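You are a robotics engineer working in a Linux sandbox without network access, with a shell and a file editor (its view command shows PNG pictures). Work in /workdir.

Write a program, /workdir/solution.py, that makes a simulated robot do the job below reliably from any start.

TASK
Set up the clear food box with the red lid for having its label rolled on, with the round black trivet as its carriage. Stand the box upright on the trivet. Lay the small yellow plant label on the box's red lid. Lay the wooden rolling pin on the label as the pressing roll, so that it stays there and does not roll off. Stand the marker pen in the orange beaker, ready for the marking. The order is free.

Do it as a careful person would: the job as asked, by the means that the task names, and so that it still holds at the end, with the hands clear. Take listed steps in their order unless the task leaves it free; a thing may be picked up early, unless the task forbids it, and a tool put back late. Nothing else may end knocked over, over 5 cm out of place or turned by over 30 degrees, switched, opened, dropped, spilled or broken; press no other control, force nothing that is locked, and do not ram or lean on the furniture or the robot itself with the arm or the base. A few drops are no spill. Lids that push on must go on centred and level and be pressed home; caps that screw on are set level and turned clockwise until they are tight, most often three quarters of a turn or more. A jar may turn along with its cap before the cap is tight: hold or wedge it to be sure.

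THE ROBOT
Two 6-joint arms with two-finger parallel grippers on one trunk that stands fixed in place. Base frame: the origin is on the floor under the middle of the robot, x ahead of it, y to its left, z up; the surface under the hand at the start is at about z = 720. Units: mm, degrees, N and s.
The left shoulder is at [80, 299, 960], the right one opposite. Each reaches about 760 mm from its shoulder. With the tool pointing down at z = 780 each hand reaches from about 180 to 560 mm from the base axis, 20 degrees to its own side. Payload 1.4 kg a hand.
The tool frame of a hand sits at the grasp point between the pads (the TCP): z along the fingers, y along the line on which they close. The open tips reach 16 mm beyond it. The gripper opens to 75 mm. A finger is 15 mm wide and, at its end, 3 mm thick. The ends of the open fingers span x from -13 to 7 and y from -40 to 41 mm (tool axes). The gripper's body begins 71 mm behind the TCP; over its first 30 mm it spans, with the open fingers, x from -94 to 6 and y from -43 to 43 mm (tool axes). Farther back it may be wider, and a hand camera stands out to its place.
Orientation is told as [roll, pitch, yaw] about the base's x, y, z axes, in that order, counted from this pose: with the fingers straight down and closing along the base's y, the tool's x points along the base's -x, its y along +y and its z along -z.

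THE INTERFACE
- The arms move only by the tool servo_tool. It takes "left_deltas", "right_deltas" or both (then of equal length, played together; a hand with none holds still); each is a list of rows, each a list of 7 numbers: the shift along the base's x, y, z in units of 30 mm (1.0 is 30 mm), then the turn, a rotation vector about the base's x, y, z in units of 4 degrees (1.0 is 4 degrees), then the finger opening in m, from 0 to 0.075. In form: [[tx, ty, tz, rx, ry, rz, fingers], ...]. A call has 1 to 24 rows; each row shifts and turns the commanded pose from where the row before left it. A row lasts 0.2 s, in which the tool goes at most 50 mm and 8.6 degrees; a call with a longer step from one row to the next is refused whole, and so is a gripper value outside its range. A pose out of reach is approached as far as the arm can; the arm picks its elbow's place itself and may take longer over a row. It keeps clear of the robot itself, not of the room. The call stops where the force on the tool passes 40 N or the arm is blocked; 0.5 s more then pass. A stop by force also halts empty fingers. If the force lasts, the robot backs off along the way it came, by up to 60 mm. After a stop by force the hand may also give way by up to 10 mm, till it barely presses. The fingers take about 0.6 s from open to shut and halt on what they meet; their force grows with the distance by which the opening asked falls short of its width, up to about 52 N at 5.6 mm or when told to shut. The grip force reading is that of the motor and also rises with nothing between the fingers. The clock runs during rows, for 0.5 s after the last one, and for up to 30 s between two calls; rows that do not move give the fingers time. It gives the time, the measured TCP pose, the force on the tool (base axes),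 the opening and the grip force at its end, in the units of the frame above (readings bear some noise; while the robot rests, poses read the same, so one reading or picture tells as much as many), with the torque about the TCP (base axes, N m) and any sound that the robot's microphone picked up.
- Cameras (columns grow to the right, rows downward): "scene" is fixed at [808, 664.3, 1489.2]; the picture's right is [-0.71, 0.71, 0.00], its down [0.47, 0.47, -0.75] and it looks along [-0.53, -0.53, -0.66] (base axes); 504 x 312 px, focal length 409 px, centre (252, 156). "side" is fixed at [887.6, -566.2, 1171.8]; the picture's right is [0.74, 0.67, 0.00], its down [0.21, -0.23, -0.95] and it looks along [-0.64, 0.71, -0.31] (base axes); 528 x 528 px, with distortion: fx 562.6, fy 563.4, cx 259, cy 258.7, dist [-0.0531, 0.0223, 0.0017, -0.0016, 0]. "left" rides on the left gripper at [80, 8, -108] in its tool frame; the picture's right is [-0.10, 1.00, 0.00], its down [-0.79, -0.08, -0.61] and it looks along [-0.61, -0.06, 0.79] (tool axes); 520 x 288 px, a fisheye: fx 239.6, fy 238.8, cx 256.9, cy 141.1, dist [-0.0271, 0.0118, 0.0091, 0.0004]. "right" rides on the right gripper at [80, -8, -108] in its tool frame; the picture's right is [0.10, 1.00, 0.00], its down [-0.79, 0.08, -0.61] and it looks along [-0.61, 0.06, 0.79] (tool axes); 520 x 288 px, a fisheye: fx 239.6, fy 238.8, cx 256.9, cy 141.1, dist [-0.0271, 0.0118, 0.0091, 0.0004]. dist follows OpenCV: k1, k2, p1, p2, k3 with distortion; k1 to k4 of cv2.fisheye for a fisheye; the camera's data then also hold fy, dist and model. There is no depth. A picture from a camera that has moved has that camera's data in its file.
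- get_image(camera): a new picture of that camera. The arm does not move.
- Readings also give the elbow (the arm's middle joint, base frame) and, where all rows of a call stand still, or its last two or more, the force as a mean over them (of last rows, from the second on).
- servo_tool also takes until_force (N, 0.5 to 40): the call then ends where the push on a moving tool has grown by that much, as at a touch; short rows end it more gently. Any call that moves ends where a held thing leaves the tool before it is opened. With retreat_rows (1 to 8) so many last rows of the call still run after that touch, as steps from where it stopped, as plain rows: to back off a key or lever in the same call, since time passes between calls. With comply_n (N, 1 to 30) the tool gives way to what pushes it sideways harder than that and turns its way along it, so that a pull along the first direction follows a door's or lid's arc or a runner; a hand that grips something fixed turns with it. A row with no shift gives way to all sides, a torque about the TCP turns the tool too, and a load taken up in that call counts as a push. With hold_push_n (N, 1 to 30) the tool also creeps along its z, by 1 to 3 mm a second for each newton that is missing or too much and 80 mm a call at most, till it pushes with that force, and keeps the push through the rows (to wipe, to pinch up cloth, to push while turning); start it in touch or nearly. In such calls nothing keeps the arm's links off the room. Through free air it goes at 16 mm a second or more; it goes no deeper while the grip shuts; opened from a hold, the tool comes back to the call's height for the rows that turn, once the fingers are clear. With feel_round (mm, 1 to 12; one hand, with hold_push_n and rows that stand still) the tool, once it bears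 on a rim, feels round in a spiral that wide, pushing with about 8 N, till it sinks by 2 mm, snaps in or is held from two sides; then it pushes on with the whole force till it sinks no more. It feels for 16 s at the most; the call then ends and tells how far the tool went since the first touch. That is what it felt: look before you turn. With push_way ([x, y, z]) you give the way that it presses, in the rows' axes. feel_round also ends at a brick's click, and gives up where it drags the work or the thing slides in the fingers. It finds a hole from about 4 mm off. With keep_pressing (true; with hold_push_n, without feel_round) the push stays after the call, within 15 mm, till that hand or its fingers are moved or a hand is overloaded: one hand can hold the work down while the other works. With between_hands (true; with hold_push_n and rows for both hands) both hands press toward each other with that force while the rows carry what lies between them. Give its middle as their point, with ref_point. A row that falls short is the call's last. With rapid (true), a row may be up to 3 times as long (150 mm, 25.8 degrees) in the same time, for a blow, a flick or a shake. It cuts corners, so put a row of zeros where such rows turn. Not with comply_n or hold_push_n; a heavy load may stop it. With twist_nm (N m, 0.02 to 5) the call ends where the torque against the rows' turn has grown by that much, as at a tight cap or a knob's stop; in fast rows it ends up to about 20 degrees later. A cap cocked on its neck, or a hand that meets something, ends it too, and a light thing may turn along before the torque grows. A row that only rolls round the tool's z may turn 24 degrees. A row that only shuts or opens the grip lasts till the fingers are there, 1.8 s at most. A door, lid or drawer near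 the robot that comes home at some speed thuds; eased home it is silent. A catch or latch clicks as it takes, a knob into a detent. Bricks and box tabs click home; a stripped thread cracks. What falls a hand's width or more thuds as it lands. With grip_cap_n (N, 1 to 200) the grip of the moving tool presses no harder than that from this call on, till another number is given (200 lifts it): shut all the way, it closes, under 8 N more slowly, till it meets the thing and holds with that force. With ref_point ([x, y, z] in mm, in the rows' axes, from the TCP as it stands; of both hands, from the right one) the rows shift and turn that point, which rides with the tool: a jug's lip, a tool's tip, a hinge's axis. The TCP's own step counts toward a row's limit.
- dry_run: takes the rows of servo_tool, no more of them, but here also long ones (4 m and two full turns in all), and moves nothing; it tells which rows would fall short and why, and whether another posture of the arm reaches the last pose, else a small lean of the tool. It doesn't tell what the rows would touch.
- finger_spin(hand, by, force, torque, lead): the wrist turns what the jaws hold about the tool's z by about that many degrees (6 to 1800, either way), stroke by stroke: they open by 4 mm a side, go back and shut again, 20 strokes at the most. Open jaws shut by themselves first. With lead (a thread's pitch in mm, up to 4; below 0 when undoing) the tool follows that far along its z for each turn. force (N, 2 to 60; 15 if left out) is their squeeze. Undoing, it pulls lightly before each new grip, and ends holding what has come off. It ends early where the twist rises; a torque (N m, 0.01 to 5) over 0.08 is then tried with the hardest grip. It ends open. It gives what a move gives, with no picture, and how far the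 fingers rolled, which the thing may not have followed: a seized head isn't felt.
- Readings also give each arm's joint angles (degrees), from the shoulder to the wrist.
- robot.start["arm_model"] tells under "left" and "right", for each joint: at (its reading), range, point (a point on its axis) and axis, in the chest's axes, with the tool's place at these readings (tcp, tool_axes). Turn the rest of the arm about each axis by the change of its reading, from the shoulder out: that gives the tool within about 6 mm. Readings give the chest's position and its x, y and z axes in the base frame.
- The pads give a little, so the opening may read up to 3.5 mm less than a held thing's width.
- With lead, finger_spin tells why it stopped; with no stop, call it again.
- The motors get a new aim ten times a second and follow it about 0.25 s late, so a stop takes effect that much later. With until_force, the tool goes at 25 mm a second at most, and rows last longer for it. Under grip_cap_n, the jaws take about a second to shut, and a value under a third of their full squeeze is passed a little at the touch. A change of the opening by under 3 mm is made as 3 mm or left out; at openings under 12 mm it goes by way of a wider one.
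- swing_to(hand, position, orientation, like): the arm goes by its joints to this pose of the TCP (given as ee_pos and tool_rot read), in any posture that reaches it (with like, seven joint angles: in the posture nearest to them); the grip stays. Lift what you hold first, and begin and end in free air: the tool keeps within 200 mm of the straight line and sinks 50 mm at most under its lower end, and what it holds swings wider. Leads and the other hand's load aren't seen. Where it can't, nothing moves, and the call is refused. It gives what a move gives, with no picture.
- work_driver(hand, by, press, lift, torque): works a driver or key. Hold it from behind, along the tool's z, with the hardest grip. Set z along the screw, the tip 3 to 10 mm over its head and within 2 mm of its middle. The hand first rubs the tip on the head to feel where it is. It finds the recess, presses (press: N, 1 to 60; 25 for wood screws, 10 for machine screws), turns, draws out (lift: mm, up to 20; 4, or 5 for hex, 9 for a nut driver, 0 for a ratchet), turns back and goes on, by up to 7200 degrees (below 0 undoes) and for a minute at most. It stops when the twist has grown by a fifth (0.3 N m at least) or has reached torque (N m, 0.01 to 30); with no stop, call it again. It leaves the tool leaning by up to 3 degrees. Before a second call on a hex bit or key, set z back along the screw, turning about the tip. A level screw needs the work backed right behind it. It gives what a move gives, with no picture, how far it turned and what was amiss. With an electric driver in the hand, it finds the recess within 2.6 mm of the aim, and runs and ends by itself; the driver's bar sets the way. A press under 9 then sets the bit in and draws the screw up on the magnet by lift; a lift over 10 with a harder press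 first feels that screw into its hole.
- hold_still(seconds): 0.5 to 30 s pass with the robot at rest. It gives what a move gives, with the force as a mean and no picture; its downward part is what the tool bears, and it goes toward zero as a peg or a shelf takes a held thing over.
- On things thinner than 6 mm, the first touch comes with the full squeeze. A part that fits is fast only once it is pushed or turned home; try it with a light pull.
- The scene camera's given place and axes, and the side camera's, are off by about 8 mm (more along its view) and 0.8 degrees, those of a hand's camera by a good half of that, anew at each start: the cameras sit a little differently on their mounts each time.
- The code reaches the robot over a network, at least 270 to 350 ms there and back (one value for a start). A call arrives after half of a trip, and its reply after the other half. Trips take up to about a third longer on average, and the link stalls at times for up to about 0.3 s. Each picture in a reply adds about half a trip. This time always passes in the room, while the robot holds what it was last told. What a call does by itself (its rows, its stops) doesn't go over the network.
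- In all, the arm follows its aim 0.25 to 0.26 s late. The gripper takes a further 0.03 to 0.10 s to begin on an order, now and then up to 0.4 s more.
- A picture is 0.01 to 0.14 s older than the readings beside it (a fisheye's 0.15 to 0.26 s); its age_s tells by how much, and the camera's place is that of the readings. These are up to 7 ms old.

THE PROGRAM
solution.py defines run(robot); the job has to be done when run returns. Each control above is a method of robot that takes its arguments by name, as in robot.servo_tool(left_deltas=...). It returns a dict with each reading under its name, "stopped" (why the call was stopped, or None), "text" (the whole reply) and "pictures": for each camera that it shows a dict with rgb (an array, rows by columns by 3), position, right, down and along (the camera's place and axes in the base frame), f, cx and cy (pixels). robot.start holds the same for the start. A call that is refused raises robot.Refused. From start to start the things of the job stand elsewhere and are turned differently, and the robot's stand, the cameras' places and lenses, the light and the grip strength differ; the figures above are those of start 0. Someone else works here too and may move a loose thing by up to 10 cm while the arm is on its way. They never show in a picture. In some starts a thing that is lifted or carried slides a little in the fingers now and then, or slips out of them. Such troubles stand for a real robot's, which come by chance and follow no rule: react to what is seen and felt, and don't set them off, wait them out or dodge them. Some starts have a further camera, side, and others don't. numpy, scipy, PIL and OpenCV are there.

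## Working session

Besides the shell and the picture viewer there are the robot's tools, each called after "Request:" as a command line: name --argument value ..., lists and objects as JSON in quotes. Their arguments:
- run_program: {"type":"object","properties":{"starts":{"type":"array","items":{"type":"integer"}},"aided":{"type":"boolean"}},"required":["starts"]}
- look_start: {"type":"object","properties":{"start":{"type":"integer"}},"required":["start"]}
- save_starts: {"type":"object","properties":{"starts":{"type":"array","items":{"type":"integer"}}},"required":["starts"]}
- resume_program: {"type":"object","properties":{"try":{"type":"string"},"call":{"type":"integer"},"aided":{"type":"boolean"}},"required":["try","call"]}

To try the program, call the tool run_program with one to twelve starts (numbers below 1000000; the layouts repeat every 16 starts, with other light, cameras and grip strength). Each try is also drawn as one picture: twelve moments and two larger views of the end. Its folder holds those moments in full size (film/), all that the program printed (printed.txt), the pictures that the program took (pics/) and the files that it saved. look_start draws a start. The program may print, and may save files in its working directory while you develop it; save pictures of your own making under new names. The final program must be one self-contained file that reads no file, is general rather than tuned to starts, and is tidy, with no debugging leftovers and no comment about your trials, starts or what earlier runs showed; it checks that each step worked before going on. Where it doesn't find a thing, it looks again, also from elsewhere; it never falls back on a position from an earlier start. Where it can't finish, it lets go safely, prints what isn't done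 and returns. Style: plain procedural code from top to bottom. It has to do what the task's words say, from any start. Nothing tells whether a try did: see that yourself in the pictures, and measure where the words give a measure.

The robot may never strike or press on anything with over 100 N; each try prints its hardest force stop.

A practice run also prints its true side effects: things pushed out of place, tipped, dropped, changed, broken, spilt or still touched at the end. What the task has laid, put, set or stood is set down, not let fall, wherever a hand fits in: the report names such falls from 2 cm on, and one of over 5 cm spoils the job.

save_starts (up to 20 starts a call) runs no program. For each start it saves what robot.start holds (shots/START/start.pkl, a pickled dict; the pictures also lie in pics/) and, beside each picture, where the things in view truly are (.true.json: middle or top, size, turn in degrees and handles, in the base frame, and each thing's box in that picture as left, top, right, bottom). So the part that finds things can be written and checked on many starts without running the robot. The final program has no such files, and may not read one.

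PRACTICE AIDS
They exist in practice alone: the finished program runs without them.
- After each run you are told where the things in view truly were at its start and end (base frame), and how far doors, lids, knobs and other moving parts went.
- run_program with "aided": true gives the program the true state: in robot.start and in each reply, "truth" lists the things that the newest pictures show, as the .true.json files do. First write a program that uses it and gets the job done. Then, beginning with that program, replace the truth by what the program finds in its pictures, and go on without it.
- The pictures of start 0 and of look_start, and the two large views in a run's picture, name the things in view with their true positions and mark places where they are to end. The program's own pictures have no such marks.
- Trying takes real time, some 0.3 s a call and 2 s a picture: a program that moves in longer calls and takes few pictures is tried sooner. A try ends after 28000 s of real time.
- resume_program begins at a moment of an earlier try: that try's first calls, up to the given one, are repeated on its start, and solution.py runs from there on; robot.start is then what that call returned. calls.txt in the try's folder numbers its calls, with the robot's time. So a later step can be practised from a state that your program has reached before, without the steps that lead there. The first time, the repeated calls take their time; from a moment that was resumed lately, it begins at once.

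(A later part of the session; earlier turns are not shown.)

View /workdir/runs/034_start56/film.png

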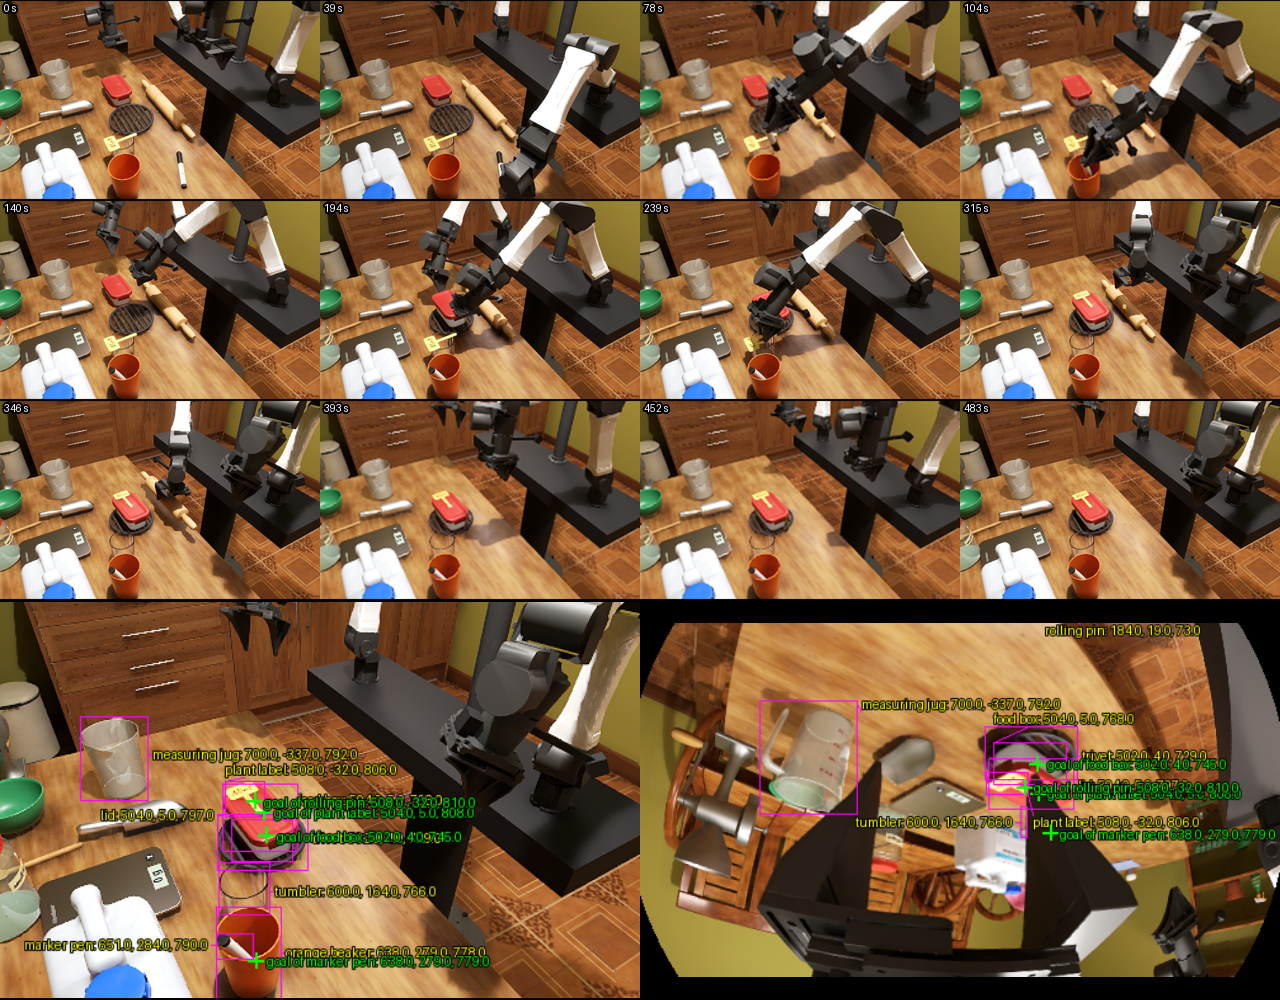

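```bash
cd /workdir && cat src/g_steps.py
```

```text
# ---------------------------------------------------------------- carrying with one hand

SUPPORT = {"pen": "beaker", "box": "trivet", "label": "box", "pin": "box"}
WIDTH = {"pen": 17, "label": 11, "pin": 55.5}
OPENING = {"pen": 32, "label": 32, "pin": 74}
# The openings by which a thing is let go: small ones, lest a finger nudge it or drag the box.
LET_GO = {"pen": (21, 32), "label": (16,), "pin": (60, 74)}
SQUEEZE = {"pen": 30, "label": 8, "pin": 60}
WEIGHT = {"pen": 0, "label": 0, "pin": 5}
RISE = {"pen": 140, "label": 60, "pin": 60}
# What the fingers may meet in taking or putting a thing.
TOUCHED = {"pen": ["pen", "table"], "label": ["label", "table", "stand", "box"],
           "pin": ["pin", "table", "box", "label"]}
# Below this ease it is better to lay a thing aside and take it in another grip.
FAIR = 0.55


def tip_height(tool, gap):
    return min(carried(tool, corners)[:, 2].min() for corners, _ in hand_solids(gap)[:2])


def pinch(name, along, axes, floor):
    """A grip at a point along a thing, as deep as may be with the open fingertips not below `floor`."""
    tool = np.array([along, 0.0, 0.0]), axes
    return backed(tool, max(floor - tip_height(tool, OPENING[name]), 0) / -axes[2, 2])


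def pen_grips(sideways=(0,), alongs=(50,), leans=(-20, -10, 0)):
    """Grips on the pen.  The usual ones lie near an end, so that it can be upended into the beaker."""
    return [pinch("pen", along * level(end)[0], leaning(end, lean, side), -10)
            for side, along, lean, end in itertools.product(sideways, alongs, leans, (0, 180))]


def grips(name):
    """Poses of the tool, in a thing's own axes, in which it may be taken to its support."""
    if name == "pen":
        return pen_grips((0, -10, 10))
    if name == "label":
        return [pinch(name, 0, leaning(end, lean), -6) for lean in (30, 20, 40, 10, 0) for end in (0, 180)]
    return [pinch(name, 0, leaning(end, lean, sideways), -23)
            for sideways, lean, end in itertools.product((0, -10, 10, -20, 20), (15, 25, 0), (0, 180))]


def settings(name, hold):
    """Poses, in the axes of its support, in which a thing may be let go from this grip; the best come first.

    The label's head has to lie on the rim at one end of the lid: the pin, which lies along the lid
    from rim to rim, then bears on it and has no slope to roll down.
    """
    if name == "pen":
        slants = [(turn([0, 0, towards]) @ turn([0, end * (90 - tilt), 0]), towards)
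                  for tilt, towards, end in itertools.product((10, 20), range(0, 360, 20), (1, -1))]
        return [((67.5 * abs(axes[2, 0]) - 41) * UP - 4 * level(towards), axes) for axes, towards in slants]
    if name == "label":
        poses = [(72 * level(end) - HEAD[0] * level(end + askew), from_angles(roll, 0, end + askew))
                 for askew, roll, end in itertools.product((0, -10, 10, -20, 20), (0, -10, 10), (0, 180))]
        return [shifted(pose, (TOP - min(tip_height(combine(pose, hold), 16), -5)) * UP) for pose in poses]
    label = lying_on("label", "box")[0]
    return [(label * [0.7, 0.7, 0] + 46 * UP, from_angles(roll, 0, end))
            for roll, end in itertools.product((0, -10, 10, -20, 20), (0, 180))]


def lying_on(name, support):
    return combine(invert(thing_pose(support)), thing_pose(name))


def ease_of(hand, name, thing, hold, rise):
    """How easily a hand has a thing at this pose in this grip, lifts it, and draws back from it."""
    tool = combine(thing, hold)
    return ease(hand, [tool, shifted(tool, rise * UP), backed(tool, 80)], OPENING[name], TOUCHED[name])


def best_setting(hand, name, hold):
    """How easily a thing is put on its support from this grip, and in what pose."""
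    best, options = (-9, None), settings(name, hold)
    for rank, setting in enumerate(options):
        if best[0] < 1 - 0.1 * rank / len(options):
            worth = ease_of(hand, name, combine(thing_pose(SUPPORT[name]), setting), hold, RISE[name])
            best = better(best, (worth - 0.1 * rank / len(options), setting))
    return best


def best_grip(name):
    """The hand and grip with which a thing is most easily both taken and put."""
    rated = [(ease_of(hand, name, thing_pose(name), hold, 50), hand, hold)
             for hold, hand in itertools.product(grips(name), HANDS)]
    best = 0, None, None
    for worth, hand, hold in sorted(rated, key=lambda option: -option[0]):
        if min(worth, 0.9) > best[0]:
            best = better(best, (min(worth, best_setting(hand, name, hold)[0]), hand, hold))
    if name == "pen" and best[0] < FAIR:
        any_grips = pen_grips((0, -10, 10, -20, 20), (0, -30, 30, -50, 50, -58, 58), (15, 0, 30, -15))
        for hold, hand in itertools.product(any_grips, HANDS):
            if best[0] < 0.9:
                best = better(best, (ease_of(hand, name, thing_pose(name), hold, 50), hand, hold))
    return best[1:]


def better_rest(hand):
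    """A free spot on the table for the held pen, from where it can be taken in a grip that suits the beaker."""
    home, around, held = world["taken_from"]["pen"], obstacles(["table"]), invert(grip_of("pen"))
    suiting = [(other, hold) for other, hold in itertools.product(HANDS, pen_grips())
               if best_setting(other, "pen", hold)[0] > FAIR + 0.1]
    best = FAIR, None
    for shift, angle in itertools.product(shifts((40, 80, 120), 60), range(0, 360, 20)):
        rest = home[0] + shift, turn([0, 0, angle])
        if suiting and best[0] < 0.9 and clearance(rest, SOLIDS["pen"], around) > 15:
            worth = ease_of(hand, "pen", rest, held, 50)
            if worth > best[0]:
                worth = min(worth, max(ease_of(other, "pen", rest, hold, 50) for other, hold in suiting))
                best = better(best, (worth, rest))
    return best[1]


def lose(name):
    """A thing has left the hand and has to be sought; the pen first in the beaker, if it was over that."""
    over_beaker = name == "pen" and np.linalg.norm(lying_on("pen", "beaker")[0][:2]) < 45
    set_thing(name, world["taken_from"][name])
    world["lost"].add(name)
    if over_beaker:
        world["pen"] = "let go"
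        del world["axes"][name]


def holds(hand, name):
    """Whether the thing is between the fingers.  If it has slipped out it counts as lost."""
    if name in world["held"] and abs(read_gap(hand) - WIDTH[name]) > 4:
        lose(name)
        exert({hand: np.zeros(3)})
    return name in world["held"]


def draw_back(hand, name):
    """Open the fingers and draw them straight back."""
    for gap in LET_GO[name]:
        if world["gap"][hand] < gap:
            grip(hand, gap)
    glide({hand: backed(tool_pose(hand), 60)}, 8)


def take(hand, name, hold):
    """Pick a thing up, and tell whether the hand now holds it."""
    def goal(back):
        return {hand: backed(combine(thing_pose(name), hold), back)}

    world["gap"][hand] = OPENING[name]
    if not (travel(hand, goal(90)[hand]) and confirm(name, hand) and glide(goal(35)) and confirm(name, hand)
            and glide(goal(7), 7) and confirm(name, hand) and glide(goal(0), 4)):
        return False
    # Beside a label that lies flat the fingertips now bear on the surface; pressed harder they would not shut.
    if name != "label" or thing_pose(name)[0][2] > TABLE + STAND_HEIGHT - 3:
        settle(goal(0))
    if not grip(hand, 0, grip_cap_n=SQUEEZE[name]):
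        grip(hand, 0)
    world["taken_from"][name], tool = thing_pose(name), tool_pose(hand)
    world["found_at"].setdefault(name, thing_pose(name))
    within = combine(invert(tool), thing_pose(name))[0] * [1, 0, 1], hold[1].T
    set_thing(name, combine(tool, within), [2, 0.5, 2, 1.5, 3, 1.5], hand)
    if holds(hand, name):
        exert({hand: WEIGHT[name] * UP})
        glide({hand: shifted(tool_pose(hand), 50 * UP)})
        check(look(hand), name)
    return holds(hand, name)


def put(hand, name, setting, support=None):
    """Set a held thing down in a pose on a support or on the table.  False if it had to stop on the way."""
    def goal(rise):
        thing = combine(thing_pose(support), setting) if support else setting
        return {hand: combine(shifted(thing, rise * UP), invert(grip_of(name)))}

    def sure():
        unmoved = holds(hand, name) and confirm(support or name, hand)
        return unmoved and supports_ready(name) if support else holds(hand, name)

    rise = RISE[name] if support else 50
    if not (travel(hand, goal(rise)[hand], 22) and sure()):
        return False
    for height in (rise - 25, rise / 2, 10) if rise > 100 else (rise / 2, 10):
        if not (glide(goal(height), 8) and sure()):
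            glide({hand: shifted(tool_pose(hand), (rise - height) * UP)})
            return False
    glide(goal(0), 4)
    settle(goal(0))
    if WEIGHT[name]:
        touch_down(hand, 18)
    if not holds(hand, name):
        return False
    place, axes = thing_pose(name)
    z = thing_pose(support)[0][2] + TOP + HEIGHT[name] if support else world["taken_from"][name][0][2]
    set_thing(name, (np.r_[place[:2], z], turn([0, 0, heading(axes[:, 0])])), [4, 4, 1, 0.5, 1.5, 4])
    if support == "beaker":
        lose(name)
    return True


def carry(name):
    """One attempt to bring the pen, the label or the pin to its place.  It ends with an empty hand."""
    hand, hold = best_grip(name)
    if not hand:
        return
    if take(hand, name, hold):
        rest, support = None, SUPPORT[name]
        for _ in range(4):
            if not supports_ready(name):
                look_round([support])
            if not (holds(hand, name) and supports_ready(name)):
                break
            worth, setting = best_setting(hand, name, invert(grip_of(name)))
            rest = better_rest(hand) if name == "pen" and worth < FAIR else None
            if rest or worth < 0 or put(hand, name, setting, support):
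                break
        for _ in range(2):
            if holds(hand, name):
                put(hand, name, shifted(rest or world["taken_from"][name], (2 + WEIGHT[name]) * UP))
        if holds(hand, name):
            touch_down(hand, 300)
            lose(name)
    draw_back(hand, name)


# ---------------------------------------------------------------- carrying the box between both hands

PUSH = 35  # how far the box is pushed at a time where one hand cannot reach it


def box_ease(hand, box, hold):
    tool = combine(box, hold)
    return ease(hand, [tool, shifted(tool, 25 * UP), backed(tool, 80)], 0, ["box"])


def lid_grips(hand):
    """Poses, in the box's axes, in which shut fingers bear on this hand's end of the lid, each with its ease.

    The corner of the fingertips that touches has to lie on the box's middle line, or the box would roll.
    """
    out = 1 if hand == "left" else -1
    end = 0 if out * thing_pose("box")[1][1, 0] > 0 else 180
    options = []
    for towards, lean, sideways in ((90, 30, 25), (90, 30, 34), (75, 30, 28), (60, 30, 24), (90, 15, 24)):
        axes = leaning(end + 180 + out * towards, lean, -out * sideways)
        corners = block((-7, 5), (-3, 3), (16,)) @ axes.T
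        touching = np.average(corners, axis=0, weights=np.exp(-corners @ level(end)))
        hold = 84 * level(end) - 10 * UP - touching, axes
        options.append((min(box_ease(hand, thing_pose("box"), hold), 0.8), hold))
    return options


def best_stand(choices):
    """How the box is to stand on the trivet, and each hand's grip for that, out of its choices.

    It is turned or set off the middle only where other things leave too little room for it, the hands or the pin.
    """
    around, best = obstacles(["table", "trivet", "box", "pin"]), (0, None, None)
    options = list(itertools.product(shifts((10, 20), 45), (0, -15, 15, -30, 30)))
    for rank, (shift, angle) in enumerate(options):
        stand = shift + (TOP + HEIGHT["box"]) * UP, turn([0, 0, angle]) @ world["taken_from"]["box"][1]
        box, drawback = shifted(stand, thing_pose("trivet")[0]), 0.3 * rank / len(options)
        worth = min(FAIR, clearance(box, SOLIDS["box"], around) / 14,
                    clearance(shifted(box, (TOP + HEIGHT["pin"]) * UP), SOLIDS["pin"], around) / 14)
        hold = {}
        for hand in HANDS:
            if worth - drawback > best[0]:
                rated = [(min(limit, box_ease(hand, box, one)), one) for limit, one in choices[hand]]
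                worth, hold[hand] = min(worth, better(*rated)[0]), better(*rated)[1]
        best = better(best, (worth - drawback, stand, hold))
    return best[1:]


def squeeze(box, hold):
    """The forces with which the hands bear the box at this pose."""
    return {hand: 0.4 * UP - 4 * np.sign(hold[hand][0][0]) * box[1][:, 0] for hand in HANDS}


def move_box(hold):
    """Lift the squeezed box and set it down on the trivet, or else where it stood."""
    def squeezed():
        return world["force"]["left"].any() and distance(*map(tool_pose, HANDS)) > distance(*hold.values()) - 20

    def bring(box, step):
        goals = {hand: combine(box, hold[hand]) for hand in HANDS}
        return squeezed() and glide(goals, step, squeeze(box, hold)) and squeezed()

    def over_trivet(rise):
        return shifted(stand, thing_pose("trivet")[0] + rise * UP)

    def firm():
        """Whether the box is seen to hang level at both hands."""
        loosen("box", [3] * 6)
        views = look()
        check(views, "trivet")
        slid = max(distance(combine(thing_pose("box"), hold[hand]), tool_pose(hand)) for hand in HANDS)
        seen = backing([view["shares"] for view in views], "box") > 0.4
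        return seen and slid < 8 and abs(thing_pose("box")[1][2, 1]) < 0.2

    rest = home = thing_pose("box")
    set_thing("box", home, GIVE["box"], "right")
    above = shifted(home, (TOP + HEIGHT["trivet"] + 20) * UP)
    if bring(shifted(home, 16 * UP), 5) and firm() and bring(above, 8) and firm():
        for _ in range(4):
            stand = "trivet" not in world["lost"] and best_stand({hand: [(1, hold[hand])] for hand in HANDS})[0]
            if not bring(over_trivet(20) if stand else above, 14):
                break
            if confirm("trivet") and stand and bring(over_trivet(8), 5) and confirm("trivet"):
                rest = over_trivet(0)
                break
        if rest is home:
            bring(above, 14)
    if bring(shifted(rest, -UP), 4):
        set_thing("box", (np.r_[thing_pose("box")[0][:2], rest[0][2]], rest[1]), [4, 4, 0.5, 0.2, 0.2, 4])
    else:
        lose("box")


def pushing_grip(choices):
    """Where one hand cannot reach its end of the box, the grip with which the other can push the box nearer."""
    box, around = thing_pose("box"), obstacles(["table", "box"])
    for hand, other in itertools.permutations(HANDS):
        worth, hold = better(*choices[hand])
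        pushed = shifted(box, -PUSH * np.sign(hold[0][0]) * box[1][:, 0])
        if worth > 0.2 > better(*choices[other])[0] and clearance(pushed, SOLIDS["box"], around) > 5:
            return {hand: hold}
    return None


def carry_box():
    """One attempt to stand the box on the trivet.  It is too wide for one hand, so both press on its lid's ends."""
    def outward(hand):
        return thing_pose("box")[1][:, 0] * np.sign(hold[hand][0][0])

    def beside(out, back):
        return {hand: backed(shifted(combine(thing_pose("box"), hold[hand]), out * outward(hand)), back)
                for hand in hold}

    world["taken_from"]["box"], world["gap"] = thing_pose("box"), dict.fromkeys(HANDS, 0)
    choices = {hand: lid_grips(hand) for hand in HANDS}
    hold = pushing_grip(choices) or best_stand(choices)[1]
    if not (hold and all(travel(hand, beside(10, 100)[hand]) for hand in hold) and confirm("box")):
        return
    if glide(beside(10, 35)) and confirm("box") and glide(beside(9, 2), 7) and confirm("box"):
        settle(beside(7, 0))
        if len(hold) == 1:
            glide(beside(-PUSH, 0), 3)
            set_thing("box", shifted(thing_pose("box"), -PUSH * outward(*hold)), [8, 8, 0.5, 0.2, 0.2, 8])
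        else:
            glide(beside(0, 0), 4)
            exert(squeeze(thing_pose("box"), hold))
            loosen("box", [3, 3, 0, 0, 0, 2])
            if confirm("box"):
                move_box({hand: combine(invert(thing_pose("box")), tool_pose(hand)) for hand in HANDS})
            exert(dict.fromkeys(HANDS, np.zeros(3)))
        glide({hand: shifted(tool_pose(hand), 12 * outward(hand)) for hand in hold}, 5)
    glide({hand: backed(tool_pose(hand), 60) for hand in hold})


# ---------------------------------------------------------------- the job

STEPS = {"pen": "the marker pen does not stand in the beaker", "box": "the box does not stand on the trivet",
         "label": "the label does not lie on the lid", "pin": "the rolling pin does not lie on the label"}


def in_place(name):
    if name == "pen":
        return world["pen"] == "in the beaker" and "beaker" not in world["lost"]
    if {name, SUPPORT[name]} & world["lost"]:
        return False
    place = lying_on(name, SUPPORT[name])[0]
    if abs(place[2] - TOP - HEIGHT[name]) > 5:
        return False
    if name == "box":
        return np.linalg.norm(place[:2]) < 32
    if name == "pin" and "label" not in world["lost"] and abs(carried(lying_on("label", name), HEAD)[1]) > 27:
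        return False
    return abs(place[0]) < 65 and abs(place[1]) < 32


def supports_ready(name):
    below = {"label": ["box"], "pin": ["box", "label"]}.get(name, [])
    return SUPPORT[name] not in world["lost"] and all(map(in_place, below))


def look_round(names):
    """Check where these things are, from other viewpoints too while one of them is not found."""
    for viewpoint in ((), (380, 160, 0, 10), (380, 440, 10, 10), (260, 240, -10, 0)):
        for hand in HANDS:
            park(hand, *viewpoint)
        views, missing = look(), False
        for name in names:
            if name == "pen" and world["pen"] == "let go" and name in world["lost"] and beaker_filled(views):
                world["pen"] = "in the beaker"
            if not (name == "pen" and in_place("pen") or name == "label" and in_place("pin")):
                check(views, name)
                missing |= name in world["lost"]
        if not missing:
            break
    for hand in HANDS:
        park(hand)


def run(robot):
    begin(robot)
    tries = dict.fromkeys(STEPS, 0)
    while True:
        look_round(["trivet", "box", "beaker", "pin", "label", "pen"])
        undone = [name for name in STEPS if not in_place(name)]
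        ready = [name for name in undone if tries[name] < 8 and name not in world["lost"] and supports_ready(name)]
        if not ready:
            break
        name = ready[0]
        tries[name] += 1
        if name == "box":
            carry_box()
        else:
            carry(name)
    print("Not done: " + "; ".join(STEPS[name] for name in undone) if undone else "Done.")
```

```bash
cd /workdir && cat src/c_filter.py src/e_look.py
```

```text
# ---------------------------------------------------------------- the filter

# Six numbers for each of these, with their spread before anything is seen.
SPREAD = {"scene": [7, 7, 7, 0.6, 0.6, 0.6], "side": [7, 7, 7, 0.6, 0.6, 0.6]}
for side in HANDS:
    SPREAD[side + " mount"] = [4.5, 4.5, 4.5, 0.3, 0.3, 0.3]
    SPREAD[side + " offset"] = [1.0, 2.0, 2.0, 2.0, 1.8, 2.5]
    SPREAD[side + " play"] = [0.3, 0.35, 0.35, 0.5, 0.4, 0.4]
SPREAD.update({name: [30, 30, 0.5, 0.2, 0.2, 20] for name in PARTS})
# How a held thing shifts in tool axes: always a little, and more when it slides between the pads.
GIVE = dict.fromkeys(PARTS, [0.5, 0.1, 0.5, 0.2, 0.7, 0.2]) | {"box": [2, 1, 2, 2, 2, 2]}
SLIDE = [8, 1, 8, 1.5, 10, 1.5]
SLOT = {name: np.arange(6) + 6 * k for k, name in enumerate(SPREAD)}


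def begin(robot):
    start = robot.start
    take_readings(start)
    world.update(robot=robot, axes={}, lost=set(PARTS), held={}, seen_at={}, detail={},
                 found_at={}, taken_from={}, pen="outside",
                 state=np.zeros(6 * len(SPREAD)),
                 cov=np.diag(np.concatenate(list(SPREAD.values())) ** 2),
                 arm={hand: read_arm_model(start, hand) for hand in HANDS},
                 gap=dict.fromkeys(HANDS, OPEN), lead=dict.fromkeys(HANDS, np.zeros(6)),
                 force=dict.fromkeys(HANDS, np.zeros(3)),
                 fixed=[name for name in ("scene", "side") if name in start["pictures"]],
                 mount={hand: combine(invert(world["read"][hand]), given_pose(start["pictures"][hand]))
                        for hand in HANDS})


def values(key, state=None):
    return (world["state"] if state is None else state)[SLOT[key]]


def joint_error(hand, state=None):
    return values(hand + " offset", state) + values(hand + " play", state)


def tool_pose(hand, state=None):
    """Where the tool truly is."""
    pose, joints = world["read"][hand], read_joints(hand)
    read, true = forward(hand, joints), forward(hand, joints + joint_error(hand, state))
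    return pose[0] + true[0] - read[0], true[1] @ read[1].T @ pose[1]


def true_joints(hand):
    joints = read_joints(hand) + joint_error(hand)
    finer = inverse(hand, tool_pose(hand), joints)
    return joints if finer is None else finer


def thing_pose(name, state=None):
    """Where a thing is.  The filter tells a held thing in the axes of the tool that holds it."""
    numbers, hand = values(name, state), world["held"].get(name)
    pose = numbers[:3], turn(numbers[3:]) @ world["axes"][name]
    return combine(tool_pose(hand, state), pose) if hand else pose


def set_thing(name, pose, spread=None, hand=None):
    """Forget what was known of a thing and start again from this pose."""
    world["held"].pop(name, None)
    if hand:
        world["held"][name], pose = hand, combine(invert(tool_pose(hand)), pose)
    slot, world["axes"][name] = SLOT[name], pose[1]
    world["state"][slot] = np.r_[pose[0], 0, 0, 0]
    world["cov"][slot, :] = world["cov"][:, slot] = 0
    world["cov"][slot, slot] = np.square(SPREAD[name] if spread is None else spread)
    world["lost"].discard(name)


def loosen(name, spread):
    world["cov"][SLOT[name], SLOT[name]] += np.square(spread)


def fade_play(hand):
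    """The play in the joints is known less well the farther they have turned since the last look."""
    joints, slot = read_joints(hand), SLOT[hand + " play"]
    keep = np.exp(-0.15 - np.linalg.norm(joints - world["seen_at"].get(hand, joints)) / 50)
    world["seen_at"][hand] = joints
    world["state"][slot] *= keep
    world["cov"][slot, :] *= keep
    world["cov"][:, slot] *= keep
    loosen(hand + " play", np.sqrt(1 - keep ** 2) * np.array(SPREAD[hand + " play"]))


# ---------------------------------------------------------------- looking

WORKPLACE = np.array([[200, -480], [800, 600]])
MAY_LIE_ON = {"box": ["trivet"], "label": ["trivet", "box"], "pin": ["trivet", "box"], "pen": ["trivet", "box"]}


def remembered():
    return copy.deepcopy({key: world[key] for key in ("state", "cov", "axes", "lost")})


def match(view, names):
    """Update the filter with those of these things that are in view and match.  Gives their shares."""
    if names:
        _, _, _, owner, shown, _ = edge_model(view, names, world["state"], unknowns=False)
        names = [name for name in names if shown[owner == name].mean() > 0.15]
    if not names:
        return {}
    state, cov, shares = fit_edges(view, names, align(view, names))
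    good = [name for name in names if shares[name][0] > 0.4]
    if good and good != names:
        state, cov, refitted = fit_edges(view, good, align(view, good))
        shares.update(refitted)
    if good:
        world.update(state=state, cov=cov)
    return shares


def steady_picture(camera):
    """A hand may swing on after a move, unseen by the readings: wait for two pictures that agree."""
    for _ in range(8):
        picture = world["robot"].get_image(camera=camera)["pictures"][camera]
        grey = np.log(picture["rgb"].astype(np.float32).mean(2) + 20)
        detail = unit((cv2.GaussianBlur(grey, (0, 0), 2) - cv2.GaussianBlur(grey, (0, 0), 6)).ravel())
        last, world["detail"][camera] = world["detail"].get(camera), detail
        if camera not in HANDS or last is not None and detail @ last > 0.99:
            break
    return picture


def take_view(camera):
    picture = steady_picture(camera)
    view = {"camera": camera, "picture": picture, "maps": material_maps(picture["rgb"])}
    if camera in HANDS:
        world["read"][camera] = combine(given_pose(picture), invert(world["mount"][camera]))
        fade_play(camera)
        view["clear"] = clear_pixels(view)
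        match(view, ["fingers"])
    return view


def look(hand=None):
    """Take a picture with every camera and learn from them, from this hand's first.  Gives the views."""
    known = sorted(set(PARTS) - world["lost"])
    views = [take_view(camera) for camera in sorted(HANDS, key=lambda other: other != hand) + world["fixed"]]
    for name in known:
        loosen(name, GIVE[name] if name in world["held"] else [0.5, 0.5, 0, 0, 0, 0.4])
    for view in views:
        view["clear"] = clear_pixels(view)
        view["shares"] = match(view, known)
    return views


def backing(shares, name):
    """The share of a thing's outline that matched in several views; less where little of it shows."""
    matched, shown = np.transpose([some.get(name, (0, 0)) for some in shares])
    return matched @ shown / max(shown.sum(), 0.6)


def search(view, name):
    """The poses at which a thing fits one picture best, whatever was known of it."""
    areas = [(TABLE + HEIGHT[name], *WORKPLACE)] + [(TABLE + STAND_HEIGHT, *WORKPLACE)] * (name == "label")
    for other in sorted(set(MAY_LIE_ON.get(name, ())) - world["lost"]):
        place = thing_pose(other)[0]
        areas.append((place[2] + TOP + HEIGHT[name], place[:2] - 60, place[:2] + 60))
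    kept, found = remembered(), []
    for pose in [pose for area in areas for pose in candidates(view, name, *area)]:
        set_thing(name, pose)
        state, _, shares = fit_edges(view, [name], world["state"])
        found.append((backing([shares], name), thing_pose(name, state)))
    world.update(kept)
    return [pose for worth, pose in sorted(found, key=lambda trial: -trial[0])[:3] if worth > 0.4]


def guesses(views, name):
    """Poses, each with its spread, to which a thing may have slid or been moved."""
    if name not in world["lost"]:
        yield thing_pose(name), SLIDE if name in world["held"] else [10, 10, 1, 1, 2, 10]
    if name not in world["held"]:
        for view in sorted(views, key=lambda view: view["camera"] in HANDS):
            yield from ((pose, SPREAD[name]) for pose in search(view, name))


def check(views, name):
    """Seek a thing anew unless the views together bear out where it is thought to be."""
    worth, hand = backing([view["shares"] for view in views], name), world["held"].get(name)
    if worth > 0.6:
        return
    best = max(worth + 0.15, 0.5), None
    for pose, spread in guesses(views, name):
        kept = remembered()
        set_thing(name, pose, spread, hand)
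        shares = [match(view, [name]) for view in sorted(views, key=lambda view: view["camera"] in HANDS)]
        best = better(best, (backing(shares, name), remembered()))
        world.update(kept)
        if best[1] and best[0] > 0.7:
            break
    if best[1]:
        world.update(best[1])
    elif worth < 0.3 and not hand:
        world["lost"].add(name)


def confirm(name, hand=None):
    """Look again, also at what is held.  True if the thing is seen about where it was thought to be."""
    before, views = None if name in world["lost"] else thing_pose(name), look(hand)
    for other in {name: None} | world["held"]:
        check(views, other)
    return bool(before) and name not in world["lost"] and distance(before, thing_pose(name)) < 15


def beaker_filled(views):
    """Whether a black end of the pen shows in the beaker's mouth."""
    if "beaker" in world["lost"]:
        return False
    grid = block(range(-36, 37, 2), range(-36, 37, 2), (56,))
    mouth = carried(thing_pose("beaker"), grid[np.hypot(grid[:, 0], grid[:, 1]) <= 36])
    shares = []
    for view in views:
        eye = camera_pose(view)
        pixels = project(view, eye, mouth)[None]
        clear = sample(view["clear"], pixels) > 0.9
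        if clear.mean() > 0.5 and unit(eye[0] - mouth.mean(0))[2] > 0.2:
            bright, _, warmth = (sample(plane, pixels)[clear] for plane in colours(view["picture"]["rgb"]))
            shares.append(((bright < 5.9) & (warmth < 0.22)).mean())
    return max(shares, default=0) > 0.008
```

```bash
cd /workdir && cat src/d_vision.py; cat dev.py; cat build.py; cat brief.py; cat hist.py
```

```text
# ---------------------------------------------------------------- pictures

def given_pose(picture):
    axes = np.array([picture["right"], picture["down"], picture["along"]], float).T
    return np.array(picture["position"], float), squared(axes)


def colours(rgb):
    red, green, blue = np.moveaxis(cv2.GaussianBlur(rgb.astype(np.float32), (0, 0), 0.7), 2, 0)
    total = red + green + blue + 45
    return np.log(total), (2 * green - red - blue) / total, (red - blue) / total


def material_maps(rgb):
    """For each material, side by side: how much each pixel stands out as it, and whether its shade suits."""
    bright, greenness, warmth = colours(rgb)
    colour = np.dstack([bright, greenness, warmth, np.maximum(bright - 6.1, 0)])
    maps = []
    for contrast, shades, leeway in MATERIALS.values():
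        levels, greens, warms = np.transpose(shades)
        miss = np.linalg.norm([(bright - np.clip(bright, levels[0], levels[-1])) / 0.2,
                               (greenness - np.interp(bright, levels, greens)) / leeway[0],
                               (warmth - np.interp(bright, levels, warms)) / leeway[1]], axis=0)
        maps.append(np.dstack([colour @ contrast, np.clip(2.5 - 1.5 * miss, 0, 1)]))
    return np.hstack(maps).astype(np.float32)


def camera_pose(view, state=None):
    camera = view["camera"]
    if camera in HANDS:
        error, pose = values(camera + " mount", state), world["mount"][camera]
    else:
        error, pose = values(camera, state), given_pose(view["picture"])
    pose = pose[0] + error[:3], turn(error[3:]) @ pose[1]
    return combine(tool_pose(camera, state), pose) if camera in HANDS else pose


def project(view, eye, points):
    picture = view["picture"]
    x, y, z = np.moveaxis((points - eye[0]) @ eye[1], -1, 0)
    k = picture.get("dist")
    if picture.get("model") == "fisheye":
        radius = np.hypot(x, y) + 1e-9
        angle = np.arctan2(radius, z)
        scale = angle * np.polyval([*k[::-1], 1], np.minimum(angle, 1.4) ** 2) / radius
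        a, b = x * scale, y * scale
    else:
        a, b = x / np.maximum(z, 1), y / np.maximum(z, 1)
        if k is not None:
            r2 = np.minimum(a * a + b * b, 1.0)
            scale = np.polyval([k[4], k[1], k[0], 1], r2)
            a, b = (a * scale + 2 * k[2] * a * b + k[3] * (r2 + 2 * a * a),
                    b * scale + k[2] * (r2 + 2 * b * b) + 2 * k[3] * a * b)
    return np.stack([picture["f"] * a + picture["cx"] - 0.5,
                     picture.get("fy", picture["f"]) * b + picture["cy"] - 0.5], -1)


def sample(image, pixels):
    pixels = pixels.astype(np.float32)
    return cv2.remap(image, pixels[..., 0], pixels[..., 1], cv2.INTER_LINEAR)


def sample_material(maps, pixels, material):
    width = maps.shape[1] // len(MATERIALS)
    columns = np.clip(pixels[..., 0], 0, width - 1) + width * material
    return np.moveaxis(sample(maps, np.stack([columns, pixels[..., 1]], -1)), -1, 0)


def along_line(line, count, eye):
    """Points on a line of corners that look evenly spaced from the eye, and its direction at each."""
    steps, ranges = np.diff(line, axis=0), np.linalg.norm(line - eye, axis=1)
    arc = np.r_[0, np.cumsum(np.linalg.norm(np.diff(unit(line - eye), axis=0), axis=1))]
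    at = (np.arange(count) + 0.5) * arc[-1] / count
    k = np.searchsorted(arc, at) - 1
    before, after = (at - arc[k]) * ranges[k], (arc[k + 1] - at) * ranges[k + 1]
    return line[k] + steps[k] * (before / (before + after))[:, None], unit(steps[k])


def outline(corners, eye):
    """The closed line round a convex part as seen from `eye`."""
    rays = corners - eye
    ahead = unit(unit(rays).mean(0))
    across = unit(np.cross(ahead, [0.3, 0.9, 0.1]))
    flat = rays @ np.array([across, np.cross(ahead, across)]).T / np.maximum(rays @ ahead, 1)[:, None]
    order = cv2.convexHull((1000 * flat).astype(np.float32), returnPoints=False)[:, 0]
    return corners[np.r_[order, order[0]]]


def edges(name, pose, eye):
    """Points on a thing's outline, the inward direction at each and its material's number."""
    eye = pose[1].T @ (eye - pose[0])
    lines = [outline(corners, eye) for _, corners, _ in PARTS[name]]
    walls = [unit(np.cross(line[:-1] - eye, np.diff(line, axis=0))) for line in lines]
    found = []
    for k, (material, _, count) in enumerate(PARTS[name]):
        points, way = along_line(lines[k], count, eye)
        inward = unit(np.cross(points - eye, way))
        free = np.ones(count, bool)
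        for wall in walls[:k] + walls[k + 1:]:
            free &= ((points - inward - eye) @ wall.T).min(1) < 0
        found.append(np.c_[points, inward, np.full(count, list(MATERIALS).index(material))][free])
    found = np.vstack(found)
    return found[:, :3], found[:, 3:6], found[:, 6]


def finger_edges(gap, eye):
    line = FINGER_EDGE + [0, gap / 2, 0]
    tip = [along_line(line[4:6], 2, eye), along_line(line, 30, eye)]
    points, way = np.vstack([t[0] for t in tip]), np.vstack([t[1] for t in tip])
    points, way = np.vstack([points, points * [1, -1, 1]]), np.vstack([way, way * [-1, 1, -1]])
    return points, unit(np.cross(points - eye, way)), np.full(len(points), list(MATERIALS).index("finger"))


def clear_pixels(view):
    """1 where the picture shows the room, 0 at its border and where it shows the robot."""
    picture, camera, eye = view["picture"], view["camera"], camera_pose(view)
    clear = np.zeros(picture["rgb"].shape[:2], np.float32)
    clear[3:-3, 3:-3] = 1
    rows, columns = np.indices(clear.shape)
    clear[np.hypot(columns - picture["cx"], rows - picture["cy"]) > 1.06 * picture["f"]] = 0
    for hand in HANDS:
        solids = hand_solids(round(read_gap(hand)))[:4 if hand == camera else None]
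        bodies = [carried(tool_pose(hand), corners) for corners, _ in solids]
        if camera not in HANDS:
            points, cube = chain(hand, read_joints(hand))[1], block(*[(-30, 30)] * 3)
            bodies += [np.vstack([a + cube, b + cube]) for a, b in zip(points[1:3], points[2:4])]
        for corners in bodies:
            line = along_line(outline(corners, eye[0]), 100, eye[0])[0]
            if hand == camera or ((line - eye[0]) @ eye[1][:, 2]).min() > 20:
                line = project(view, eye, line).round().astype(np.int32)
                cv2.fillPoly(clear, [line], 0)
                cv2.polylines(clear, [line], True, 0, 5)
    return clear


def edge_model(view, names, state, unknowns=True):
    """The edges of these things (and of the fingers) as a function of the state, made linear.

    Gives their pixels, inward normals, materials and owners, which of them are in view,
    and the pixels' derivatives.
    """
    camera, eye = view["camera"], camera_pose(view, state)[0]

    def frame(name, at):
        return tool_pose(camera, at) if name == "fingers" else thing_pose(name, at)

    def points(at, step=0.0):
        return np.vstack([carried(frame(name, at), f[0] + step * f[1]) for name, f in zip(names, found)])

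    def pixels(at, step=0.0):
        return project(view, camera_pose(view, at), points(at, step))

    found = [finger_edges(read_gap(camera), world["mount"][camera][0]) if name == "fingers"
             else edges(name, frame(name, state), eye) for name in names]
    owner = np.concatenate([[name] * len(f[0]) for name, f in zip(names, found)])
    here, places = pixels(state), points(state)
    shown = (owner == "fingers") | (sample(view["clear"], here[None])[0] > 0.9)
    for other in set(world["axes"]) - world["lost"]:
        for _, planes in SOLIDS[other]:
            shown &= (owner == other) | ~screened(places + UP, eye, frame(other, state), planes)
    slopes = np.zeros((*here.shape, len(state)))
    for key in SLOT if unknowns else ():
        if key.split()[0] in (camera, *names, *map(world["held"].get, names)):
            for k in SLOT[key]:
                slopes[..., k] = (pixels(state + 0.01 * np.eye(len(state))[k]) - here) / 0.01
    return here, unit(pixels(state, 0.1) - here), np.hstack([f[2] for f in found]), owner, shown, slopes


def nearest_edges(view, pixels, normals, material, reach):
    """How far along its normal each edge lies in the picture, and how clear it is (0 to 1)."""
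    steps = np.arange(-reach - 1.5, reach + 1.75, 0.5)
    likeness, suits = sample_material(view["maps"], pixels[:, None] + steps[:, None] * normals[:, None],
                                      material[:, None])
    rise, steps = likeness[:, 4:] - likeness[:, :-4], steps[2:-2]
    suits = 0.2 + 0.8 * np.maximum(suits[:, 5:-1], suits[:, 6:])
    peak = suits * (rise[:, 1:-1] >= rise[:, :-2]) * (rise[:, 1:-1] > rise[:, 2:])
    worth = peak * np.tanh(rise[:, 1:-1]) * np.exp(-0.5 * (steps[1:-1] / reach) ** 2)
    n, k = np.arange(len(pixels)), worth.argmax(1)
    before, top, after = rise[n, k], rise[n, k + 1], rise[n, k + 2]
    fine = 0.25 * (before - after) / np.minimum(before - 2 * top + after, -1e-6)
    return steps[k + 1] + np.clip(fine, -0.5, 0.5), peak[n, k] * np.clip(np.tanh(2.5 * top), 0, 1)


def align(view, names):
    """Draw many states from the filter's spread and give the one whose edges fit best."""
    state, random = world["state"], np.random.default_rng(0)
    pixels, normals, material, owner, shown, slopes = edge_model(view, names, state)
    covered = ~shown & (sample(view["clear"], pixels[None])[0] > 0.9)
    root = np.linalg.cholesky(world["cov"])
    moves = slopes.reshape(-1, len(state)) @ root
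    best = np.zeros((1, len(state)))
    for blur, scale in ((5, 1.0), (3.5, 0.45), (2.5, 0.25), (1.5, 0.12)):
        draws = best[random.integers(len(best), size=3000)] + scale * random.normal(size=(3000, len(state)))
        at = pixels + (draws @ moves.T).reshape(len(draws), -1, 2)
        maps = cv2.GaussianBlur(view["maps"], (0, 0), blur / 2)
        inner, suits = sample_material(maps, at + blur * normals, material)
        outer = sample_material(maps, at - blur * normals, material)[0]
        clear = np.where(owner == "fingers", shown, sample(view["clear"], at) * ~covered)
        fit = (np.tanh(inner - outer) * (0.2 + suits) * clear).sum(1)
        best = draws[np.argsort(-fit)[:12]]
    return state + root @ best[0]


def fit_edges(view, names, state):
    """One update of the filter, begun at `state`.

    Gives the new state and covariance, and for each thing the share of its visible outline
    that matched and the share that is visible.
    """
    prior = np.linalg.inv(world["cov"])
    for reach in (6, 4, 3, 2):
        pixels, normals, material, owner, shown, slopes = edge_model(view, names, state)
        slopes = np.einsum("nck,nc->nk", slopes, normals)
        offset, clarity = nearest_edges(view, pixels, normals, material, reach)
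        step = np.zeros(len(state))
        for _ in range(5):
            weight = shown * clarity / (1 + ((offset - slopes @ step) * 3 / reach) ** 2) / 2.5
            information = prior + slopes.T @ (slopes * weight[:, None])
            step = np.linalg.solve(information, slopes.T @ (weight * offset)
                                   + prior @ (world["state"] - state))
        state = state + step
    matched = shown * clarity * (np.abs(offset - slopes @ step) < 1.3)
    shares = {name: (matched[owner == name].sum() / max(shown[owner == name].sum(), 1),
                     shown[owner == name].mean()) for name in names}
    return state, np.linalg.inv(information), shares


def candidates(view, name, z, low, high):
    """The likeliest poses of a thing lying at height z between two corners of the table."""
    eye, pitch, cells = camera_pose(view), 3.0, 40
    margin = int(1.3 * max(np.abs(corners).max() for _, corners, _ in PARTS[name]) / pitch) + 24
    grid = (np.arange(cells + 2 * margin) - margin - cells // 2) * pitch
    found = []
    for x, y in itertools.product(*[np.arange(a + 60, b + 59, 120) for a, b in zip(low, high)]):
        middle = np.array([x, y, z])
        pixels = project(view, eye, middle + np.dstack(np.meshgrid(grid, grid, [0], indexing="ij")))
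        clear = sliding_window_view(sample(view["clear"], pixels) > 0.9, (cells, cells))
        if not clear[margin, margin].any():
            continue
        maps = {k: sliding_window_view(sample_material(view["maps"], pixels, k).copy(), (cells, cells), (1, 2))
                for k in {list(MATERIALS).index(part[0]) for part in PARTS[name]}}
        depth = np.clip(1.5 * np.linalg.norm(middle - eye[0]) / view["picture"]["f"], 3.5, 5)
        for angle in HEADINGS[name]:
            pose = (middle, turn([0, 0, angle]))
            points, inward, material = edges(name, pose, eye[0])
            rays = carried(pose, np.array([points + depth * inward, points - depth * inward])) - eye[0]
            spots = (eye[0] + rays * (z - eye[0][2]) / np.minimum(rays[..., 2:], -1) - middle)[..., :2]
            spots = np.clip(np.round(spots / pitch).astype(int) + margin, 0, 2 * margin)
            fit, count = 0, 0
            for k, (likeness, suits) in maps.items():
                inner, outer = (tuple(s.T) for s in spots[:, material == k])
                shown = clear[inner] & clear[outer]
                fit += (np.tanh(likeness[inner] - likeness[outer]) * (0.2 + 0.8 * suits[inner]) * shown).sum(0)
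                count += shown.sum(0)
            fit = fit / np.maximum(count, 0.7 * len(points))
            i, j = np.unravel_index(fit.argmax(), fit.shape)
            found.append((fit[i, j], middle + [grid[margin + i], grid[margin + j], 0], pose[1]))
    best = []
    for fit, place, axes in sorted(found, key=lambda f: -f[0]):
        if fit > 0.15 and len(best) < 4 and all(np.linalg.norm(place - p) > 15 or axes[:, 0] @ a[:, 0] < 0
                                                for p, a in best):
            best.append((place, axes))
    return best


# ---- development hooks (appended to the program for practice runs only)
import pickle, time as _time, traceback as _tb
np.set_printoptions(precision=1,suppress=True,linewidth=200)
_NAMES={'lid':'box','trivet':'trivet','orange beaker':'beaker','plant label':'label','marker pen':'pen','rolling pin':'pin'}
def truths(L): return {_NAMES[t['name']]:(np.array(t['centre']),turn([0,0,t['yaw']+(90 if t['name']=='plant label' else 0)]),t.get('tilt')) for t in L or [] if t['name'] in _NAMES and (t['name']!='lid' or abs(t['size'][0]-170)<3)}
_LOG=[];_AIM={};_MOV=[];_TXT=open('dev.txt','w');_T={}
def say(*a):
    print(*a,file=_TXT,flush=True)
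def snapshot(): return copy.deepcopy({k:({a:b for a,b in v.items() if a not in('pictures','truth','arm_model')} if k=='reply' else v) for k,v in world.items() if k not in('robot','detail')})
class Spy:
    def __init__(s,r): s.r=r;s.start=r.start;s.Refused=r.Refused;s.n=0
    def get_image(s,**k):
        r=s.r.get_image(**k);s.n+=1;s.pic=r['pictures'][k['camera']];_T.update(truths(r.get('truth')));s.truth=truths(r.get('truth'));return r
    def __getattr__(s,name):
        def f(**k):
            r=getattr(s.r,name)(**k);s.n+=1
            for h in HANDS:
                a=_AIM.setdefault(h,(np.array(s.start[h+'_ee_pos']),from_angles(*s.start[h+'_tool_rot'])@FINGERS_DOWN))
                for row in k.get(h+'_deltas',[]): a=(a[0]+30*np.array(row[:3]),turn(4*np.array(row[3:6]))@a[1])
                if r['stopped'] and h+'_deltas' in k: a=(np.array(r[h+'_ee_pos']),from_angles(*r[h+'_tool_rot'])@FINGERS_DOWN)
                _AIM[h]=a
            _MOV.append(dict(n=s.n,k=k,aim=dict(_AIM),r={a:b for a,b in r.items() if a not in('pictures','truth')}))
            hs=[h for h in HANDS if h+'_deltas' in k] or HANDS
            who='<'.join(x.name for x in _tb.extract_stack()[-2:-7:-1] if x.name not in('run','play','_run','<module>'))
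            say(f"#{s.n} t={r['clock']:.0f} {who}",{a:b for a,b in k.items() if 'deltas' not in a} or '',len(k.get(hs[0]+'_deltas',[])),' | '.join(f"{h[0]} {np.array(r[h+'_ee_pos'])} F{np.array(r.get(h+'_mean force',r[h+'_ft_force']))} gap {r[h+'_finger_gap']} g{r[h+'_grip_force']:.0f}" for h in hs),'STOP '+r['stopped'] if r['stopped'] else '',[ (a,b) for a,b in r.items() if 'sound' in a or 'short' in a or 'note' in a] or '')
            extra=[l for l in r['text'].split('\n') if l.strip() and not l.startswith(('clock','left_','right_','chest','left joints allow','right joints allow',"stopped","stops so far"))]
            if extra: say('      text:',extra)
            return r
        return f
_look=look
def _err(n):
    if n in world['lost']: return 'LOST'
    if n not in _T: return ''
    e=thing_pose(n)[0]-_T[n][0]
    if n!='trivet' and 'trivet' in _T and 'trivet' not in world['lost'] and 0: e[:2]-=(thing_pose('trivet')[0]-_T['trivet'][0])[:2]
    return str(np.round(e).astype(int).tolist()).replace(' ','')
def look(hand=None):
    before=snapshot();t=_time.process_time();_T.clear();views=_look(hand);R=world['robot']
    for v in views:
        if isinstance(v['picture']['rgb'],np.ndarray): v['packed']=dict(v['picture'],rgb=cv2.imencode('.jpg',np.ascontiguousarray(v['picture']['rgb']).astype(np.uint8),[cv2.IMWRITE_JPEG_QUALITY,98,cv2.IMWRITE_JPEG_SAMPLING_FACTOR,cv2.IMWRITE_JPEG_SAMPLING_FACTOR_444])[1])
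    _LOG.append(dict(n=R.n,pics={v['camera']:v['packed'] for v in views},before=before,after=snapshot(),truth=dict(_T),shares={v['camera']:v['shares'] for v in views},hand=hand))
    say(f'#{R.n} look {_time.process_time()-t:.0f}s '+' '.join(f"{n}{'*'*(n in world['held'])}:{backing([v['shares'] for v in views],n):.2f}{_err(n)}" for n in PARTS if n not in world['lost']))
    return views
_check=check
def check(views,name):
    t=_time.process_time();old=None if name in world['lost'] else thing_pose(name);_check(views,name);_LOG[-1]['after']=snapshot()
    new=None if name in world['lost'] else thing_pose(name)
    if (old is None)!=(new is None) or old is not None and distance(old,new)>0: say(f'     check {name} {_time.process_time()-t:.0f}s CHANGED',None if old is None else old[0],'->',None if new is None else new[0],_err(name))
    elif _time.process_time()-t>2: say(f'     check {name} {_time.process_time()-t:.0f}s same',_err(name))
def _tell(f):
    def g(*a,**k):
        t=_time.process_time();r=f(*a,**k)
        if f.__name__ in('best_setting',) and _tb.extract_stack()[-2].name!='carry': return r
        say(f'  >> {f.__name__}',[x for x in a if isinstance(x,str)],f'{_time.process_time()-t:.0f}s',(r[0] if isinstance(r,tuple) else r));return r
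    return g
for _f in 'best_grip best_setting better_rest take put carry carry_box beaker_filled'.split(): globals()[_f]=_tell(globals()[_f])
_draw_back=draw_back
def draw_back(hand,name):
    R=world['robot']
    if R.start.get('truth') and name in('pin','label') and name not in world['lost']:
        t=R.r.get_image(camera=hand)['truth'];R.n+=1;T=truths(t)
        if name in T and 'box' in T: say(f"  >> release {name} rel {T[name][0]-T['box'][0]} tilt {T[name][2]} box {T['box'][0]}")
    _draw_back(hand,name)
def resume(robot,run,n):
    """take up the state that an earlier try had at its look number n"""
    e=[e for e in pickle.load(open(f'/workdir/runs/{run}/log.pkl','rb')) if e['n']<=n][-1]
    world.update(e['after']);world['detail']={};world.setdefault('found_at',dict(world['taken_from']));world['robot']=robot;take_readings(robot.hold_still(seconds=0.5))
_run=run
def run(robot):
    try: _run(Spy(robot))
    except Exception: say(_tb.format_exc());print(_tb.format_exc()[-600:])
    finally: pickle.dump(_MOV,open('mov.pkl','wb'));pickle.dump(_LOG,open('log.pkl','wb'));say('cpu',_time.process_time(),'MB',__import__('resource').getrusage(0).ru_maxrss//1024)
import glob,sys
core=''.join(open(f).read() for f in sorted(glob.glob('/workdir/src/*.py'))).rstrip()+'\n'
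open('/workdir/core.py','w').write(core)
mode=sys.argv[1] if len(sys.argv)>1 else 'dev'
if mode=='final': text=core
else: text=core+'\n\n'+(open(mode).read() if mode!='dev' else '')+open('/workdir/dev.py').read()
open('/workdir/solution.py','w').write(text)
"""python3 brief.py RUN: short account of each try of a run"""
import sys,glob,re
for d in sorted(glob.glob(f'/workdir/runs/{sys.argv[1]}*')):
    print('==',d.split('/')[-1],open(d+'/printed.txt').read().strip()[-300:])
    L=open(d+'/dev.txt').read().split('\n');out=[]
    for i,l in enumerate(L):
        if 'CHANGED' in l and 'None ->' in l and i<14: continue
        if l.startswith('  >>'):
            if any(k in l for k in('best_grip','carry','beaker_filled')) and 'False' not in l and 'grip' not in l: continue
            out.append(re.sub(r"[\[\]']|(\.\d\d)\d+",lambda m:m.group(1) or '',l[5:]).replace('best_',''))
        elif 'CHANGED' in l or 'STOP' in l or 'Traceback' in l or 'Error' in l: out.append('\n   '+re.sub(' +',' ',l)[:220]+'\n  ')
        elif 'text:' in l: out.append('\n   '+L[i-1][:40]+l.strip()[:200]+'\n  ')
        elif l.startswith('cpu'): out.append(l[:7]+l[l.find(' MB'):])
    print('  ',' | '.join(out))
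"""python3 hist.py RUN thing: true pose of a thing whenever it changed"""
import sys
from show import *
for d in sorted(glob.glob(f'/workdir/runs/{sys.argv[1]}*')):
  L=load(d)
  for n in sys.argv[2:]:
    last=None;out=[]
    for e in L:
        if n in e['truth']:
            p,a,t=e['truth'][n];v=np.r_[p,heading(a[:,0]),t or 0].round().astype(int)
            if last is None or np.abs(v-last).max()>1: out.append(f"#{e['n']}{v.tolist()}".replace(' ',''));last=v
    print(d.split('/')[-1],n,' '.join(out))
```

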